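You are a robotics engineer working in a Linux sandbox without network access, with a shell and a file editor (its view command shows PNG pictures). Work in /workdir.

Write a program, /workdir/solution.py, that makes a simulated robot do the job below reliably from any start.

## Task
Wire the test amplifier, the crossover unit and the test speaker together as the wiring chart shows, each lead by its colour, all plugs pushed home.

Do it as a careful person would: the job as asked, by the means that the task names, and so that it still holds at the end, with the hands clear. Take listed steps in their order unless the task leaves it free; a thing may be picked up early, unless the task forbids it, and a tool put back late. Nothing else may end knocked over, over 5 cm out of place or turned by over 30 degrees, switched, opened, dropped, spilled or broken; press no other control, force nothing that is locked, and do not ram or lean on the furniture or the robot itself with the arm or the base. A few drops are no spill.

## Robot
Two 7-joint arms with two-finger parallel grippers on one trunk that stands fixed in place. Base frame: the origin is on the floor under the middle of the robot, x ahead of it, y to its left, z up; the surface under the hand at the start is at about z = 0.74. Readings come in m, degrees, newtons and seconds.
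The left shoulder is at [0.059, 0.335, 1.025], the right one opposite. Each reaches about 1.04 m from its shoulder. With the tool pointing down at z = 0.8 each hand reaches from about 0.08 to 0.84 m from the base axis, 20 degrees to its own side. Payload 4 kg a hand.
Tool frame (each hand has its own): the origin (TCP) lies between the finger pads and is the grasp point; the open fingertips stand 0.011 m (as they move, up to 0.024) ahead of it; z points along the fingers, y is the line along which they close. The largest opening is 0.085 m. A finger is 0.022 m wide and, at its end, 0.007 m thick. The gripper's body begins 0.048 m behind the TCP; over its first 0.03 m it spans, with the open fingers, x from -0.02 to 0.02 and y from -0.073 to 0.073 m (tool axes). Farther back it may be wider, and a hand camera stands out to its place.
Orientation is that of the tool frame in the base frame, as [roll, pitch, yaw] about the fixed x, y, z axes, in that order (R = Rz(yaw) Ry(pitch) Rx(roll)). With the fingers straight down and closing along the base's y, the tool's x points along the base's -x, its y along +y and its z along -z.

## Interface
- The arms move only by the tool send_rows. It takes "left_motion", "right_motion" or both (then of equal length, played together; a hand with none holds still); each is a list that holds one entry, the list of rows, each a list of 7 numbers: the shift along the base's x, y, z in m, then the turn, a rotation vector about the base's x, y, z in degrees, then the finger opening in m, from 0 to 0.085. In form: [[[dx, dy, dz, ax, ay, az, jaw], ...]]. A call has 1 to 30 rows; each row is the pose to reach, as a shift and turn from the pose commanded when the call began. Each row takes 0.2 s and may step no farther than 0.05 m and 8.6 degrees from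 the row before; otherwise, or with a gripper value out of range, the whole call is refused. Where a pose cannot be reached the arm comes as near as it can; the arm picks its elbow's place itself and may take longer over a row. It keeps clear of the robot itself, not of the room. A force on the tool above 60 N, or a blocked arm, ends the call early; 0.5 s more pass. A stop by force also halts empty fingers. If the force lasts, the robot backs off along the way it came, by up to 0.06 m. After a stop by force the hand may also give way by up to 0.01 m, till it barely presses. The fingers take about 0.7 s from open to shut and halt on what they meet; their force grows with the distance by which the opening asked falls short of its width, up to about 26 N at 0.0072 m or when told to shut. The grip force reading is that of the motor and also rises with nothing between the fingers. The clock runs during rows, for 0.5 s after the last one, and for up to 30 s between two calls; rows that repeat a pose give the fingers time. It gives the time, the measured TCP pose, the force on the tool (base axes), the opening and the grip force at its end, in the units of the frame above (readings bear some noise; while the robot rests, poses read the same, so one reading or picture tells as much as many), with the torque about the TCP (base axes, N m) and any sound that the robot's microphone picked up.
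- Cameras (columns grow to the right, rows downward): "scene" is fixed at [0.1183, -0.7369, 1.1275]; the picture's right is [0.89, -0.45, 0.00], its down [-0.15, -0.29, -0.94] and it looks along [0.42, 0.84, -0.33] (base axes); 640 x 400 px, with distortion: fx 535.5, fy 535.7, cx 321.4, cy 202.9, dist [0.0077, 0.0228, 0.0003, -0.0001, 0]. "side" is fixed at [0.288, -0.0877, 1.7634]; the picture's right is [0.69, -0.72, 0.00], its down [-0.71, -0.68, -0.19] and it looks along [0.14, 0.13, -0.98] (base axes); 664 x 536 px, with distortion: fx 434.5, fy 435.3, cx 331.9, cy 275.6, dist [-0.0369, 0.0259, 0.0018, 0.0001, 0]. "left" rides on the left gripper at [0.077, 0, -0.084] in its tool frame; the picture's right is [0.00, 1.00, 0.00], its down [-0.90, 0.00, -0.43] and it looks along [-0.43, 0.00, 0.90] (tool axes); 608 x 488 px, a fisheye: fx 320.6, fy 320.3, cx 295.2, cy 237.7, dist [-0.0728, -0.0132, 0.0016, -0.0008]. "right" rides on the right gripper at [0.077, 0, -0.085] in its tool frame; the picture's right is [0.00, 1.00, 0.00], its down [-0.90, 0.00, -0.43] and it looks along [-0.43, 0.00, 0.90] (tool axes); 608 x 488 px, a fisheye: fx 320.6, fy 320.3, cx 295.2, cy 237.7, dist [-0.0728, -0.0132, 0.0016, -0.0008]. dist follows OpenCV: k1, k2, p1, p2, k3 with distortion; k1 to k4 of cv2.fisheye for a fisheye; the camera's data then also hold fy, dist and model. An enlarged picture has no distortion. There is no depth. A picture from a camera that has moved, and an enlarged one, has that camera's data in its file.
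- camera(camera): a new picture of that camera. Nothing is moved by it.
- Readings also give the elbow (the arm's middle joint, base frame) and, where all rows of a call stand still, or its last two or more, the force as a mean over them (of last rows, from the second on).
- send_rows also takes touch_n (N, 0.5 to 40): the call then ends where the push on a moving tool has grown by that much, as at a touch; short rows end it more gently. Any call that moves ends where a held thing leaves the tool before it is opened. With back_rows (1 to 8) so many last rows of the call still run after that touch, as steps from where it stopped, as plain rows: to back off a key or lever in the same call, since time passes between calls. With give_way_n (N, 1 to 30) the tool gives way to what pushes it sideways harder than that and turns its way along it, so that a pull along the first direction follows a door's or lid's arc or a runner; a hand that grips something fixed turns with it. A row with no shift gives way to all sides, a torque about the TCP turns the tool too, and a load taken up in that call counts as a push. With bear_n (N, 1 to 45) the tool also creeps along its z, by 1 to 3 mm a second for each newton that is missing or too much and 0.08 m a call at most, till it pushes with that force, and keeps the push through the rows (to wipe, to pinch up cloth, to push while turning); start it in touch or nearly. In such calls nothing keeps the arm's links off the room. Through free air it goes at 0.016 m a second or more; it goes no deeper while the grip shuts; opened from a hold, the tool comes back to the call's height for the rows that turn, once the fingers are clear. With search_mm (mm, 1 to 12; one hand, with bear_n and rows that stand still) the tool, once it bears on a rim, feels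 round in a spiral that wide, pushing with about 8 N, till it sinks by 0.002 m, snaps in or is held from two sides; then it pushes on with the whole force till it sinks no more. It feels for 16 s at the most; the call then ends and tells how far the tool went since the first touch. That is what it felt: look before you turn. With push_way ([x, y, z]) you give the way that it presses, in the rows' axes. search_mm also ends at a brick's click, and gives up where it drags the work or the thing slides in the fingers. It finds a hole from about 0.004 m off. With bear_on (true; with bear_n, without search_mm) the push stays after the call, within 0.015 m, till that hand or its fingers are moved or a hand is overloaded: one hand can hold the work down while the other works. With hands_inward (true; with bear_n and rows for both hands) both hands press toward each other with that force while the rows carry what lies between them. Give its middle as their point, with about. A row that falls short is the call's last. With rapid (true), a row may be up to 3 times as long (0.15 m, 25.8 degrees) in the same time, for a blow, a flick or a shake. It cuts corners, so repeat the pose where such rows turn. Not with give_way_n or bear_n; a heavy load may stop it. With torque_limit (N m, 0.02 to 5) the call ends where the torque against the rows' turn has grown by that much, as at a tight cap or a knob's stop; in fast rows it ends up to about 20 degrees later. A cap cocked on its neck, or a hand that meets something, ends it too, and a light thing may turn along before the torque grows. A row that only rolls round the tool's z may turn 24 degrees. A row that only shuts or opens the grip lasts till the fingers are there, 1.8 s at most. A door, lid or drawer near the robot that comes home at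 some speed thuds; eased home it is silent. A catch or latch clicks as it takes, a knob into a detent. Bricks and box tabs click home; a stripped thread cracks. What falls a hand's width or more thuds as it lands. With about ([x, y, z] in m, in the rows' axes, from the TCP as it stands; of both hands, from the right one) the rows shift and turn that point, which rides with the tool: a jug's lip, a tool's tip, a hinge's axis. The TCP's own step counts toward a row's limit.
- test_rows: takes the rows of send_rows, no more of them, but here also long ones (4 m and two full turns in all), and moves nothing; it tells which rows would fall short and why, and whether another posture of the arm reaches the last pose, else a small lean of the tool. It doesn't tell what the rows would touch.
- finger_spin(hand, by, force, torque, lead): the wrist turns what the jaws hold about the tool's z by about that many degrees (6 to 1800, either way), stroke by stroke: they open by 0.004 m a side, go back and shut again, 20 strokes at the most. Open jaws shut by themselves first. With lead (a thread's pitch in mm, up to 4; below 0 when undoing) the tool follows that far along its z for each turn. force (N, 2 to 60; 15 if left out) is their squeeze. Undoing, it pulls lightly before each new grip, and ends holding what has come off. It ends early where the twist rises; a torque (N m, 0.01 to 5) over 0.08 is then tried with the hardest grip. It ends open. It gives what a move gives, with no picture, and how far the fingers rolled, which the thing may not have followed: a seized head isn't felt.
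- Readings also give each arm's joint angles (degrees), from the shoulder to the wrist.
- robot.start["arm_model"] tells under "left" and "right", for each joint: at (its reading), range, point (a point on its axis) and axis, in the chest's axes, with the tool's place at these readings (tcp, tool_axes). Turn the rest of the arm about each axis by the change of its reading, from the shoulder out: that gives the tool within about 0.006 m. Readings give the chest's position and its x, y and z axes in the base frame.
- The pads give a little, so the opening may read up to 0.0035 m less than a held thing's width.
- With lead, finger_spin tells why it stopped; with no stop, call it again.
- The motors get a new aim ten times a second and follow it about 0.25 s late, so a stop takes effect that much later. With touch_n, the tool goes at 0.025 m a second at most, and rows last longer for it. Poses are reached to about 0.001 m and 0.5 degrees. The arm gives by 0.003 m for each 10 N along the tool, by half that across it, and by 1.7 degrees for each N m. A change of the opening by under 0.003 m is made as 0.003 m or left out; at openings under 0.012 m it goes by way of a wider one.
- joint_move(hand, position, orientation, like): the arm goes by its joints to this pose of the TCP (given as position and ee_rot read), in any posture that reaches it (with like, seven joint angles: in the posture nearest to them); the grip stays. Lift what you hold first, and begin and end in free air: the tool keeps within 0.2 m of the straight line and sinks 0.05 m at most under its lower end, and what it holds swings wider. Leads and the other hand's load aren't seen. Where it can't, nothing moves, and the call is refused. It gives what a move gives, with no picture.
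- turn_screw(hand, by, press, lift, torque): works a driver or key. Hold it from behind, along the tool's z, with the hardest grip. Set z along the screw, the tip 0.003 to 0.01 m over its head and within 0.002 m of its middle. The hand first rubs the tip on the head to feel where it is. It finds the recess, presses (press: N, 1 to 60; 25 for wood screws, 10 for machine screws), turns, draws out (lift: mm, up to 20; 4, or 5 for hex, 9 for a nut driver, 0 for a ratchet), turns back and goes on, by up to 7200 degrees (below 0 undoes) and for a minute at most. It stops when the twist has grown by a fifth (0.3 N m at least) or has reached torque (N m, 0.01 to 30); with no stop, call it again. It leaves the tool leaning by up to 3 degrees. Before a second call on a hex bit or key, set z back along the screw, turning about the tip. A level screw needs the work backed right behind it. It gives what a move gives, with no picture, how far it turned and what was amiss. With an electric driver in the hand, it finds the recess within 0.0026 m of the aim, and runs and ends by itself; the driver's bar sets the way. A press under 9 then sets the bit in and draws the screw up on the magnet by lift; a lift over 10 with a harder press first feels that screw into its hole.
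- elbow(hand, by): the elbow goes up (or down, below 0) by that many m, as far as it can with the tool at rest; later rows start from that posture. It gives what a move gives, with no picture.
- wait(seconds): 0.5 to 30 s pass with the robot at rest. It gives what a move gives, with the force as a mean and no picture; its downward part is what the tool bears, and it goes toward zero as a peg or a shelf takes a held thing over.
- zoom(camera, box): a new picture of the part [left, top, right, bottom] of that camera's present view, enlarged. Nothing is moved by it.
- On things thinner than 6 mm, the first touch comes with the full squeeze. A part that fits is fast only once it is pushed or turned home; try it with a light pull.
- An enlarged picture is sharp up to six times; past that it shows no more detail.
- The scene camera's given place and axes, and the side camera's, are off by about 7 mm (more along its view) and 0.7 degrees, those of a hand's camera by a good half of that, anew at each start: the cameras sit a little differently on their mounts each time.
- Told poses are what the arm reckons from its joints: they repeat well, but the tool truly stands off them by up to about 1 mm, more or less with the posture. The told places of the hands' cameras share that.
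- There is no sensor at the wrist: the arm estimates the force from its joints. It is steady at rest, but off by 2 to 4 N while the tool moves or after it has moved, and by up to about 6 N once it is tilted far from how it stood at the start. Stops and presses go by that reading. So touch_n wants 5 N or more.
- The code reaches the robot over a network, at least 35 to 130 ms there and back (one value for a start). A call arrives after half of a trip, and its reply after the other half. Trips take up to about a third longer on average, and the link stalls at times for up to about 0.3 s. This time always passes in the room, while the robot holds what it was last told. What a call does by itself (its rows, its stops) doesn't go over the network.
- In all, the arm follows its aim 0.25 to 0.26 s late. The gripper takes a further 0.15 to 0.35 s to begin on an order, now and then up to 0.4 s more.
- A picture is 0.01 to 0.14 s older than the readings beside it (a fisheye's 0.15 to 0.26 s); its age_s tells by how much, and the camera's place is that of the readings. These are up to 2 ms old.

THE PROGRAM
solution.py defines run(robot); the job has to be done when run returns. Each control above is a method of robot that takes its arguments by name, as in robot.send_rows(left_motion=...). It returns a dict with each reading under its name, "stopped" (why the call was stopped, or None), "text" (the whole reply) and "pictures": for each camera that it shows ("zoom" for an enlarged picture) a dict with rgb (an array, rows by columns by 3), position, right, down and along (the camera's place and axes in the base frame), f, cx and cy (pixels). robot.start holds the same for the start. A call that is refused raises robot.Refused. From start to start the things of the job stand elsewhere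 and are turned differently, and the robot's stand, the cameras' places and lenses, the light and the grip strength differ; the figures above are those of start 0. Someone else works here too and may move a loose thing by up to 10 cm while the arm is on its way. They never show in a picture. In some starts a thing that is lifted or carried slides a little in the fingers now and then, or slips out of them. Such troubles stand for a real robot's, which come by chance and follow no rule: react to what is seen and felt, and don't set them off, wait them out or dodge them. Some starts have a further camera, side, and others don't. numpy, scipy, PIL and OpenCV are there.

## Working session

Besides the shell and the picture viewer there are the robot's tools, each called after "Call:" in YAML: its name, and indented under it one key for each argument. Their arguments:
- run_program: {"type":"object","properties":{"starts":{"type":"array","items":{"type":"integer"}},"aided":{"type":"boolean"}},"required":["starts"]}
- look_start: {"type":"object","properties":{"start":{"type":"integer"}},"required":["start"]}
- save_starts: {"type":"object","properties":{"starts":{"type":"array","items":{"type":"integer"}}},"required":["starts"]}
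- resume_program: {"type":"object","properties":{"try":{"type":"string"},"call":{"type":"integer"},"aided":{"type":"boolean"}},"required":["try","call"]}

Start 0 reads:
t: 0.0
left_position: [0.4891, 0.2358, 1.0631]
left_ee_rot: [-179.9, 0.0, -180.0]
left_contact_force: [0.0, 0.0, 0.0]
left_moment: [0.0, 0.0, 0.0]
left_gripper_width: 0.0852
left_gripper_force: 0.2
left_joint angles: [-15.9, 23.1, -42.7, 80.7, 15.5, 82.1, 153.5]
left_elbow: [0.2128, 0.381, 1.414]
right_position: [0.511, -0.185, 1.0479]
right_ee_rot: [-180.0, 0.0, -180.0]
right_contact_force: [0.0, 0.0, 0.0]
right_moment: [0.0, 0.0, 0.0]
right_gripper_width: 0.0852
right_gripper_force: 0.1
right_joint angles: [-9.5, 29.6, -46.3, 75.9, 21.1, 83.1, 144.6]
right_elbow: [0.2599, -0.371, 1.393]
chest position: [0.0001, -0.0, 1.0248]
chest axes: [[1.0, 0.0, 0.0], [0.0, 1.0, 0.0], [0.0, 0.0, 1.0]]
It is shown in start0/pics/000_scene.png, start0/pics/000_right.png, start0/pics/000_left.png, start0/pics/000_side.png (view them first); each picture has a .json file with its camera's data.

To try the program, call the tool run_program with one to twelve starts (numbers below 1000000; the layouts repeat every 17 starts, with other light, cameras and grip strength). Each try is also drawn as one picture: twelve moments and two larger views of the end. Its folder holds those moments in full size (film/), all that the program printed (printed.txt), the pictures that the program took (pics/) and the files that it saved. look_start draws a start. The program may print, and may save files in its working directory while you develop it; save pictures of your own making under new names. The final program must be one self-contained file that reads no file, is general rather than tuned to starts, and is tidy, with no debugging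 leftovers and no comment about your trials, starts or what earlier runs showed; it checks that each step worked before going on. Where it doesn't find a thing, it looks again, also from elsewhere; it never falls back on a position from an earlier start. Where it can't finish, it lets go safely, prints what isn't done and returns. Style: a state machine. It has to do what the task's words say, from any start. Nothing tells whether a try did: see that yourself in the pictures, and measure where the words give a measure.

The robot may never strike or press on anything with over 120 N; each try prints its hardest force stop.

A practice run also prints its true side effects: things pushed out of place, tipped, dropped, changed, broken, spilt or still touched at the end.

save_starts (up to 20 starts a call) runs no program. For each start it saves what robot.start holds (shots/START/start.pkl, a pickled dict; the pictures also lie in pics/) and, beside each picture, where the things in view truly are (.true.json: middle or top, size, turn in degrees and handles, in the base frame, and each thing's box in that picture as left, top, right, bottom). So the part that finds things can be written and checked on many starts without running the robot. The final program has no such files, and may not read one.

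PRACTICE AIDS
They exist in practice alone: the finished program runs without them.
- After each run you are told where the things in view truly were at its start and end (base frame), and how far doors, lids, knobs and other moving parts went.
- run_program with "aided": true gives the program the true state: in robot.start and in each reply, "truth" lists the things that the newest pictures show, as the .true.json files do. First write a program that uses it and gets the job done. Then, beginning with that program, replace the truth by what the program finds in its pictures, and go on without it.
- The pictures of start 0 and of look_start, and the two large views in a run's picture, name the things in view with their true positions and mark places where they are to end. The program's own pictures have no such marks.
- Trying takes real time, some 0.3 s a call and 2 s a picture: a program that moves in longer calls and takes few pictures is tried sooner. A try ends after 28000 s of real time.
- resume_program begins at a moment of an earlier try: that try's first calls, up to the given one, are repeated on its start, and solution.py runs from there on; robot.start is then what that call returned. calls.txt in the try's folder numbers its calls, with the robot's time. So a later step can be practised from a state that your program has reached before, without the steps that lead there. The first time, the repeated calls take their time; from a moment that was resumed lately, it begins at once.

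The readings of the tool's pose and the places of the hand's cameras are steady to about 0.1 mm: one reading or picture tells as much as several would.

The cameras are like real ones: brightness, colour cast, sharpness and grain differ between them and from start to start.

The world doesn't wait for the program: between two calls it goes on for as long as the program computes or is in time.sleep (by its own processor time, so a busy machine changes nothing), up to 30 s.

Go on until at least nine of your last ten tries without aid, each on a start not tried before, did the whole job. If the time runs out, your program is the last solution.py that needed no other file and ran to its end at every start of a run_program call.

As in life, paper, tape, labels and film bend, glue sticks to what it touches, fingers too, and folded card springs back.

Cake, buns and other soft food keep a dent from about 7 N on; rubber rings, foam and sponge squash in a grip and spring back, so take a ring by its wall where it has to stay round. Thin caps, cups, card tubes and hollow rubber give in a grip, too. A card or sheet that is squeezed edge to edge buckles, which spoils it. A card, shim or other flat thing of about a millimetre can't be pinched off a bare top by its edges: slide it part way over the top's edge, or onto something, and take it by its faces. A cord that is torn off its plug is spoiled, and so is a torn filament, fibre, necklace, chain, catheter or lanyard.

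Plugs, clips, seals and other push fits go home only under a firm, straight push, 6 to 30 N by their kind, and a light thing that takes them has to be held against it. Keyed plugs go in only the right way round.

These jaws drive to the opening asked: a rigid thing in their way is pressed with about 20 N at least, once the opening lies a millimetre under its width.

```bash
cd /workdir; ls -laR . | head -50; cat start0/pics/*.json; nproc; free -g; python3 -V
```

```text
.:
total 16
drwxr-xr-x  4 agent agent 4096 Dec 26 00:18 .
drwxr-xr-x 22 root  root  4096 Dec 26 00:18 ..
drwxr-xr-x  2 agent agent 4096 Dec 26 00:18 pics
drwxr-xr-x  3 agent agent 4096 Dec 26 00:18 start0

./pics:
total 8
drwxr-xr-x 2 agent agent 4096 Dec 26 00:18 .
drwxr-xr-x 4 agent agent 4096 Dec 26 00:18 ..

./start0:
total 12
drwxr-xr-x 3 agent agent 4096 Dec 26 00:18 .
drwxr-xr-x 4 agent agent 4096 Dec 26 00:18 ..
drwxr-xr-x 2 agent agent 4096 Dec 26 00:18 pics

./start0/pics:
total 1840
drwxr-xr-x 2 agent agent   4096 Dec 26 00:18 .
drwxr-xr-x 3 agent agent   4096 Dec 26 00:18 ..
-rw-r--r-- 1 agent agent    275 Jan  1  1970 000_left.json
-rw-r--r-- 1 agent agent 453730 Jan  1  1970 000_left.png
-rw-r--r-- 1 agent agent    274 Jan  1  1970 000_right.json
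-rw-r--r-- 1 agent agent 462723 Jan  1  1970 000_right.png
-rw-r--r-- 1 agent agent    276 Jan  1  1970 000_scene.json
-rw-r--r-- 1 agent agent 413491 Jan  1  1970 000_scene.png
-rw-r--r-- 1 agent agent    273 Jan  1  1970 000_side.json
-rw-r--r-- 1 agent agent 526977 Jan  1  1970 000_side.png
{"position": [0.4119, 0.2366, 1.1481], "right": [0.0019, 1.0, -0.0003], "down": [0.9021, -0.0016, 0.4314], "along": [0.4314, -0.0011, -0.9021], "f": 320.6, "cx": 295.2, "cy": 237.7, "fy": 320.3, "dist": [-0.0728, -0.0132, 0.0016, -0.0008], "model": "fisheye", "age_s": 0.252}{"position": [0.4332, -0.1847, 1.1321], "right": [0.0005, 1.0, 0.0005], "down": [0.9025, -0.0006, 0.4306], "along": [0.4306, 0.0002, -0.9025], "f": 320.6, "cx": 295.2, "cy": 237.7, "fy": 320.3, "dist": [-0.0728, -0.0132, 0.0016, -0.0008], "model": "fisheye", "age_s": 0.203}{"position": [0.1183, -0.7369, 1.1275], "right": [0.894, -0.4481, 0.0], "down": [-0.1466, -0.2926, -0.9449], "along": [0.4235, 0.8447, -0.3272], "f": 535.5, "cx": 321.4, "cy": 202.9, "fy": 535.7, "dist": [0.0077, 0.0228, 0.0003, -0.0001, 0], "model": "radial", "age_s": 0.077}{"position": [0.288, -0.0877, 1.7634], "right": [0.6892, -0.7246, 0.0], "down": [-0.7116, -0.6768, -0.1886], "along": [0.1367, 0.13, -0.982], "f": 434.5, "cx": 331.9, "cy": 275.6, "fy": 435.3, "dist": [-0.0369, 0.0259, 0.0018, 0.0001, 0], "model": "radial", "age_s": 0.107}2
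               total        used        free      shared  buff/cache   available
Mem:               3           0           3           0           0           3
Swap:              0           0           0
Python 3.13.15
```

View /workdir/start0/pics/000_scene.png

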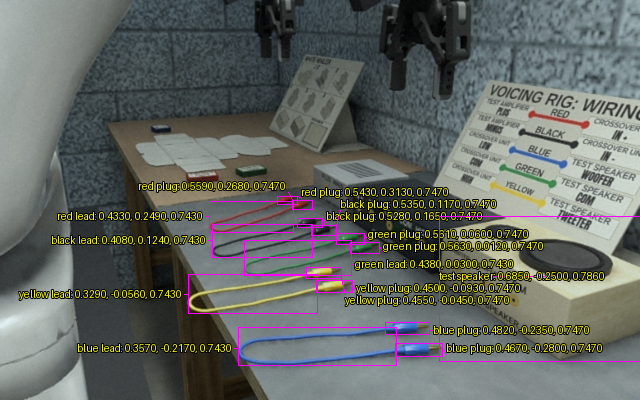

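View /workdir/start0/pics/000_side.png

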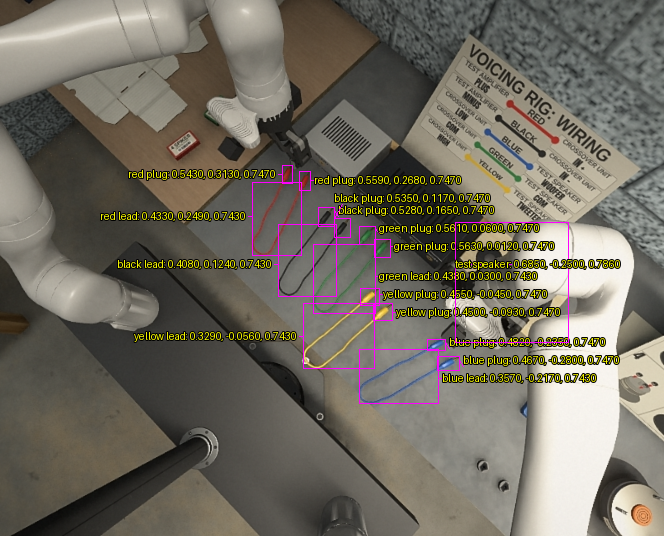

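View /workdir/start0/pics/000_left.png

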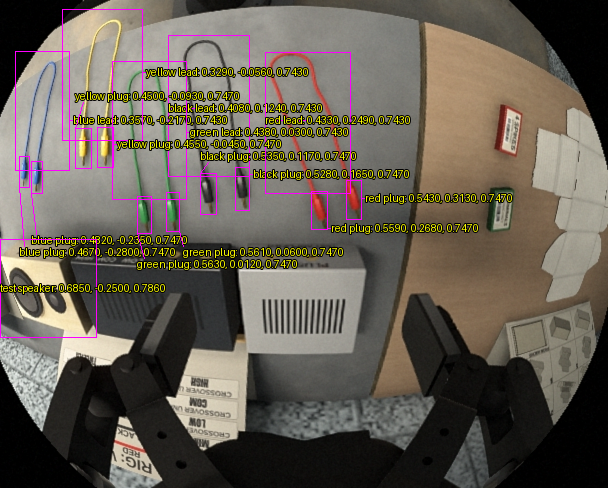

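View /workdir/start0/pics/000_right.png

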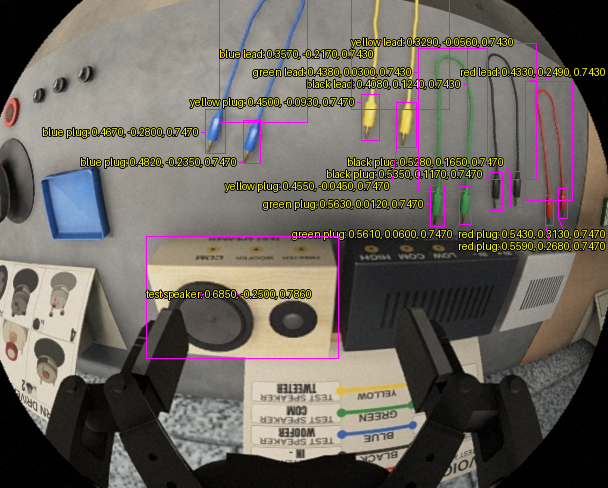

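Call:
save_starts:
  starts: [0,1,2,3,4,5,6,7,8,9,10,11,12,13,14,15,16]

```text
shots/0: start.pkl, pics/000_scene.true.json, pics/000_right.true.json, pics/000_left.true.json, pics/000_side.true.json
shots/1: start.pkl, pics/000_scene.true.json, pics/000_right.true.json, pics/000_left.true.json, pics/000_side.true.json
shots/2: start.pkl, pics/000_scene.true.json, pics/000_right.true.json, pics/000_left.true.json, pics/000_side.true.json
shots/3: start.pkl, pics/000_scene.true.json, pics/000_right.true.json, pics/000_left.true.json, pics/000_side.true.json
shots/4: start.pkl, pics/000_scene.true.json, pics/000_right.true.json, pics/000_left.true.json, pics/000_side.true.json
shots/5: start.pkl, pics/000_scene.true.json, pics/000_right.true.json, pics/000_left.true.json, pics/000_side.true.json
shots/6: start.pkl, pics/000_scene.true.json, pics/000_right.true.json, pics/000_left.true.json, pics/000_side.true.json
shots/7: start.pkl, pics/000_scene.true.json, pics/000_right.true.json, pics/000_left.true.json, pics/000_side.true.json
shots/8: start.pkl, pics/000_scene.true.json, pics/000_right.true.json, pics/000_left.true.json, pics/000_side.true.json
shots/9: start.pkl, pics/000_scene.true.json, pics/000_right.true.json, pics/000_left.true.json, pics/000_side.true.json
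shots/10: start.pkl, pics/000_scene.true.json, pics/000_right.true.json, pics/000_left.true.json, pics/000_side.true.json
shots/11: start.pkl, pics/000_scene.true.json, pics/000_right.true.json, pics/000_left.true.json, pics/000_side.true.json
shots/12: start.pkl, pics/000_scene.true.json, pics/000_right.true.json, pics/000_left.true.json, pics/000_side.true.json
shots/13: start.pkl, pics/000_scene.true.json, pics/000_right.true.json, pics/000_left.true.json, pics/000_side.true.json
shots/14: start.pkl, pics/000_scene.true.json, pics/000_right.true.json, pics/000_left.true.json, pics/000_side.true.json
shots/15: start.pkl, pics/000_scene.true.json, pics/000_right.true.json, pics/000_left.true.json, pics/000_side.true.json
shots/16: start.pkl, pics/000_scene.true.json, pics/000_right.true.json, pics/000_left.true.json, pics/000_side.true.json
```

```bash
cd /workdir; ls shots/0 shots/0/pics; cat shots/0/pics/000_side.true.json; echo; python3 -c "
import pickle
d=pickle.load(open('shots/0/start.pkl','rb'))
for k,v in d.items():
    if k=='pictures':
        for c,p in v.items():
            print(c,{a:(b if a!='rgb' else b.shape) for a,b in p.items()})
    else: print(k,repr(v))
"; pip list 2>/dev/null; fc-list | head; which tesseract gcc g++
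```

```text
shots/0:
pics
start.pkl

shots/0/pics:
000_left.json
000_left.png
000_left.true.json
000_right.json
000_right.png
000_right.true.json
000_scene.json
000_scene.png
000_scene.true.json
000_side.json
000_side.png
000_side.true.json
{"time_s": 0.0, "things": [{"name": "black lead", "centre": [0.408, 0.124, 0.743], "corners": [[0.327, 0.128, 0.742], [0.331, 0.093, 0.742], [0.508, 0.114, 0.747], [0.502, 0.161, 0.747]], "top_z": 0.747, "box": [278, 224, 336, 296]}, {"name": "black plug", "centre": [0.528, 0.165, 0.747], "size": [0.014, 0.014, 0.057], "yaw": -83.0, "tilt": 90, "foot_top_z": [0.739, 0.754], "box": [318, 207, 334, 226]}, {"name": "black plug", "centre": [0.535, 0.117, 0.747], "size": [0.014, 0.014, 0.057], "yaw": -83.0, "tilt": 90, "foot_top_z": [0.739, 0.754], "box": [334, 218, 350, 237]}, {"name": "red lead", "centre": [0.433, 0.249, 0.743], "corners": [[0.351, 0.242, 0.742], [0.36, 0.205, 0.742], [0.534, 0.259, 0.747], [0.518, 0.304, 0.747]], "top_z": 0.747, "box": [252, 182, 301, 255]}, {"name": "red plug", "centre": [0.543, 0.313, 0.747], "size": [0.014, 0.014, 0.057], "yaw": -71.0, "tilt": 90, "foot_top_z": [0.74, 0.754], "box": [282, 165, 292, 183]}, {"name": "red plug", "centre": [0.559, 0.268, 0.747], "size": [0.014, 0.014, 0.057], "yaw": -71.0, "tilt": 90, "foot_top_z": [0.739, 0.754], "box": [299, 171, 310, 190]}, {"name": "blue lead", "centre": [0.357, -0.217, 0.743], "corners": [[0.273, -0.201, 0.742], [0.442, -0.272, 0.747], [0.457, -0.226, 0.747], [0.283, -0.174, 0.742]], "top_z": 0.747, "box": [359, 349, 438, 403]}, {"name": "blue plug", "centre": [0.482, -0.235, 0.747], "size": [0.014, 0.014, 0.057], "yaw": -109.0, "tilt": 90, "foot_top_z": [0.739, 0.754], "box": [427, 339, 445, 350]}, {"name": "blue plug", "centre": [0.467, -0.28, 0.747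], "size": [0.014, 0.014, 0.057], "yaw": -109.0, "tilt": 90, "foot_top_z": [0.739, 0.754], "box": [437, 356, 459, 370]}, {"name": "green lead", "centre": [0.438, 0.03, 0.743], "corners": [[0.357, 0.041, 0.742], [0.358, 0.006, 0.742], [0.536, 0.011, 0.747], [0.534, 0.059, 0.747]], "top_z": 0.747, "box": [313, 244, 375, 313]}, {"name": "green plug", "centre": [0.561, 0.06, 0.747], "size": [0.014, 0.014, 0.057], "yaw": -88.0, "tilt": 90, "foot_top_z": [0.739, 0.754], "box": [359, 226, 375, 244]}, {"name": "green plug", "centre": [0.563, 0.012, 0.747], "size": [0.014, 0.014, 0.057], "yaw": -88.0, "tilt": 90, "foot_top_z": [0.739, 0.754], "box": [374, 239, 390, 257]}, {"name": "yellow lead", "centre": [0.329, -0.056, 0.743], "corners": [[0.249, -0.066, 0.742], [0.424, -0.09, 0.747], [0.429, -0.042, 0.747], [0.252, -0.028, 0.742]], "top_z": 0.747, "box": [303, 303, 374, 368]}, {"name": "yellow plug", "centre": [0.455, -0.045, 0.747], "size": [0.014, 0.014, 0.057], "yaw": -96.0, "tilt": 90, "foot_top_z": [0.739, 0.754], "box": [360, 288, 379, 305]}, {"name": "yellow plug", "centre": [0.45, -0.093, 0.747], "size": [0.014, 0.014, 0.057], "yaw": -96.0, "tilt": 90, "foot_top_z": [0.739, 0.754], "box": [373, 303, 392, 320]}, {"name": "test speaker", "centre": [0.685, -0.25, 0.786], "size": [0.23, 0.15, 0.093], "yaw": -90.0, "tilt": 0, "foot_top_z": [0.74, 0.833], "box": [455, 222, 568, 342]}]}
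stopped None
text 't: 0.0\nleft_position: [0.4891, 0.2358, 1.0631]\nleft_ee_rot: [-179.9, 0.0, -180.0]\nleft_contact_force: [0.0, 0.0, 0.0]\nleft_moment: [0.0, 0.0, 0.0]\nleft_gripper_width: 0.0852\nleft_gripper_force: 0.2\nleft_joint angles: [-15.9, 23.1, -42.7, 80.7, 15.5, 82.1, 153.5]\nleft_elbow: [0.2128, 0.381, 1.414]\nright_position: [0.511, -0.185, 1.0479]\nright_ee_rot: [-180.0, 0.0, -180.0]\nright_contact_force: [0.0, 0.0, 0.0]\nright_moment: [0.0, 0.0, 0.0]\nright_gripper_width: 0.0852\nright_gripper_force: 0.1\nright_joint angles: [-9.5, 29.6, -46.3, 75.9, 21.1, 83.1, 144.6]\nright_elbow: [0.2599, -0.371, 1.393]\nchest position: [0.0001, -0.0, 1.0248]\nchest axes: [[1.0, 0.0, 0.0], [0.0, 1.0, 0.0], [0.0, 0.0, 1.0]]'
t 0.0
left_position [0.4891, 0.2358, 1.0631]
left_ee_rot [-179.9, 0.0, -180.0]
left_contact_force [0.0, 0.0, 0.0]
left_moment [0.0, 0.0, 0.0]
left_gripper_width 0.0852
left_gripper_force 0.2
left_joint angles [-15.9, 23.1, -42.7, 80.7, 15.5, 82.1, 153.5]
left_elbow [0.2128, 0.381, 1.414]
right_position [0.511, -0.185, 1.0479]
right_ee_rot [-180.0, 0.0, -180.0]
right_contact_force [0.0, 0.0, 0.0]
right_moment [0.0, 0.0, 0.0]
right_gripper_width 0.0852
right_gripper_force 0.1
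right_joint angles [-9.5, 29.6, -46.3, 75.9, 21.1, 83.1, 144.6]
right_elbow [0.2599, -0.371, 1.393]
chest position [0.0001, -0.0, 1.0248]
chest axes [[1.0, 0.0, 0.0], [0.0, 1.0, 0.0], [0.0, 0.0, 1.0]]
scene {'position': array([ 0.1183, -0.7369,  1.1275]), 'right': array([ 0.894 , -0.4481,  0.    ]), 'down': array([-0.1466, -0.2926, -0.9449]), 'along': array([ 0.4235,  0.8447, -0.3272]), 'f': 535.5, 'cx': 321.4, 'cy': 202.9, 'fy': 535.7, 'dist': array([ 0.0077,  0.0228,  0.0003, -0.0001,  0.    ]), 'model': 'radial', 'age_s': 0.077, 'rgb': (400, 640, 3)}
right {'position': array([ 0.4332, -0.1847,  1.1321]), 'right': array([5.e-04, 1.e+00, 5.e-04]), 'down': array([ 9.025e-01, -6.000e-04,  4.306e-01]), 'along': array([ 4.306e-01,  2.000e-04, -9.025e-01]), 'f': 320.6, 'cx': 295.2, 'cy': 237.7, 'fy': 320.3, 'dist': array([-0.0728, -0.0132,  0.0016, -0.0008]), 'model': 'fisheye', 'age_s': 0.203, 'rgb': (488, 608, 3)}
left {'position': array([0.4119, 0.2366, 1.1481]), 'right': array([ 1.9e-03,  1.0e+00, -3.0e-04]), 'down': array([ 0.9021, -0.0016,  0.4314]), 'along': array([ 0.4314, -0.0011, -0.9021]), 'f': 320.6, 'cx': 295.2, 'cy': 237.7, 'fy': 320.3, 'dist': array([-0.0728, -0.0132,  0.0016, -0.0008]), 'model': 'fisheye', 'age_s': 0.252, 'rgb': (488, 608, 3)}
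side {'position': array([ 0.288 , -0.0877,  1.7634]), 'right': array([ 0.6892, -0.7246,  0.    ]), 'down': array([-0.7116, -0.6768, -0.1886]), 'along': array([ 0.1367,  0.13  , -0.982 ]), 'f': 434.5, 'cx': 331.9, 'cy': 275.6, 'fy': 435.3, 'dist': array([-0.0369,  0.0259,  0.0018,  0.0001,  0.    ]), 'model': 'radial', 'age_s': 0.107, 'rgb': (536, 664, 3)}
arm_model {'left': {'at': [-15.93, 23.09, -42.66, 80.68, 15.52, 82.15, 153.53], 'range': [[-175.0, 175.0], [-126.0, 126.0], [-175.0, 175.0], [2.0, 145.0], [-175.0, 175.0], [-117.0, 117.0], [-175.0, 175.0]], 'point': [[0.06, 0.33, -0.1284], [0.0585, 0.3352, 0.0], [0.1361, 0.3639, 0.1935], [0.2129, 0.381, 0.3887], [0.3952, 0.2832, 0.3622], [0.489, 0.2362, 0.3478], [0.489, 0.2359, 0.1803]], 'axis': [[0.0, 0.0, -1.0], [-0.2745, 0.9616, 0.0], [0.3771, 0.1076, 0.9199], [0.3976, 0.8783, -0.2657], [0.8865, -0.4424, -0.1357], [0.4464, 0.8948, -0.0006], [0.0006, -0.001, -1.0]], 'slides': [False, False, False, False, False, False, False], 'tcp': [0.4891, 0.2357, 0.0383], 'tool_axes': [[-1.0, 0.0007, -0.0006], [0.0007, 1.0, -0.001], [0.0006, -0.001, -1.0]]}, 'right': {'at': [-9.53, 29.62, -46.27, 75.94, 21.08, 83.11, 144.63], 'range': [[-175.0, 175.0], [-126.0, 126.0], [-175.0, 175.0], [2.0, 145.0], [-175.0, 175.0], [-117.0, 117.0], [-175.0, 175.0]], 'point': [[0.06, -0.33, -0.1284], [0.0591, -0.3353, 0.0], [0.1606, -0.3588, 0.1829], [0.2599, -0.371, 0.3681], [0.4254, -0.2462, 0.3453], [0.511, -0.1851, 0.3326], [0.5109, -0.185, 0.1651]], 'axis': [[0.0, 0.0, 1.0], [0.1656, 0.9862, 0.0], [-0.4874, 0.0818, -0.8694], [-0.5051, 0.7857, 0.3571], [-0.8094, -0.5749, 0.1201], [-0.5791, 0.8153, 0.0001], [0.0001, 0.0, 1.0]], 'slides': [False, False, False, False, False, False, False], 'tcp': [0.5109, -0.185, 0.0231], 'tool_axes': [[-1.0, -0.0002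, 0.0001], [-0.0002, 1.0, 0.0], [-0.0001, 0.0, -1.0]]}}bash: fc-list: command not found
which: no tesseract in (/usr/local/sbin:/usr/local/bin:/usr/sbin:/usr/bin:/sbin:/bin)
which: no gcc in (/usr/local/sbin:/usr/local/bin:/usr/sbin:/usr/bin:/sbin:/bin)
which: no g++ in (/usr/local/sbin:/usr/local/bin:/usr/sbin:/usr/bin:/sbin:/bin)
```

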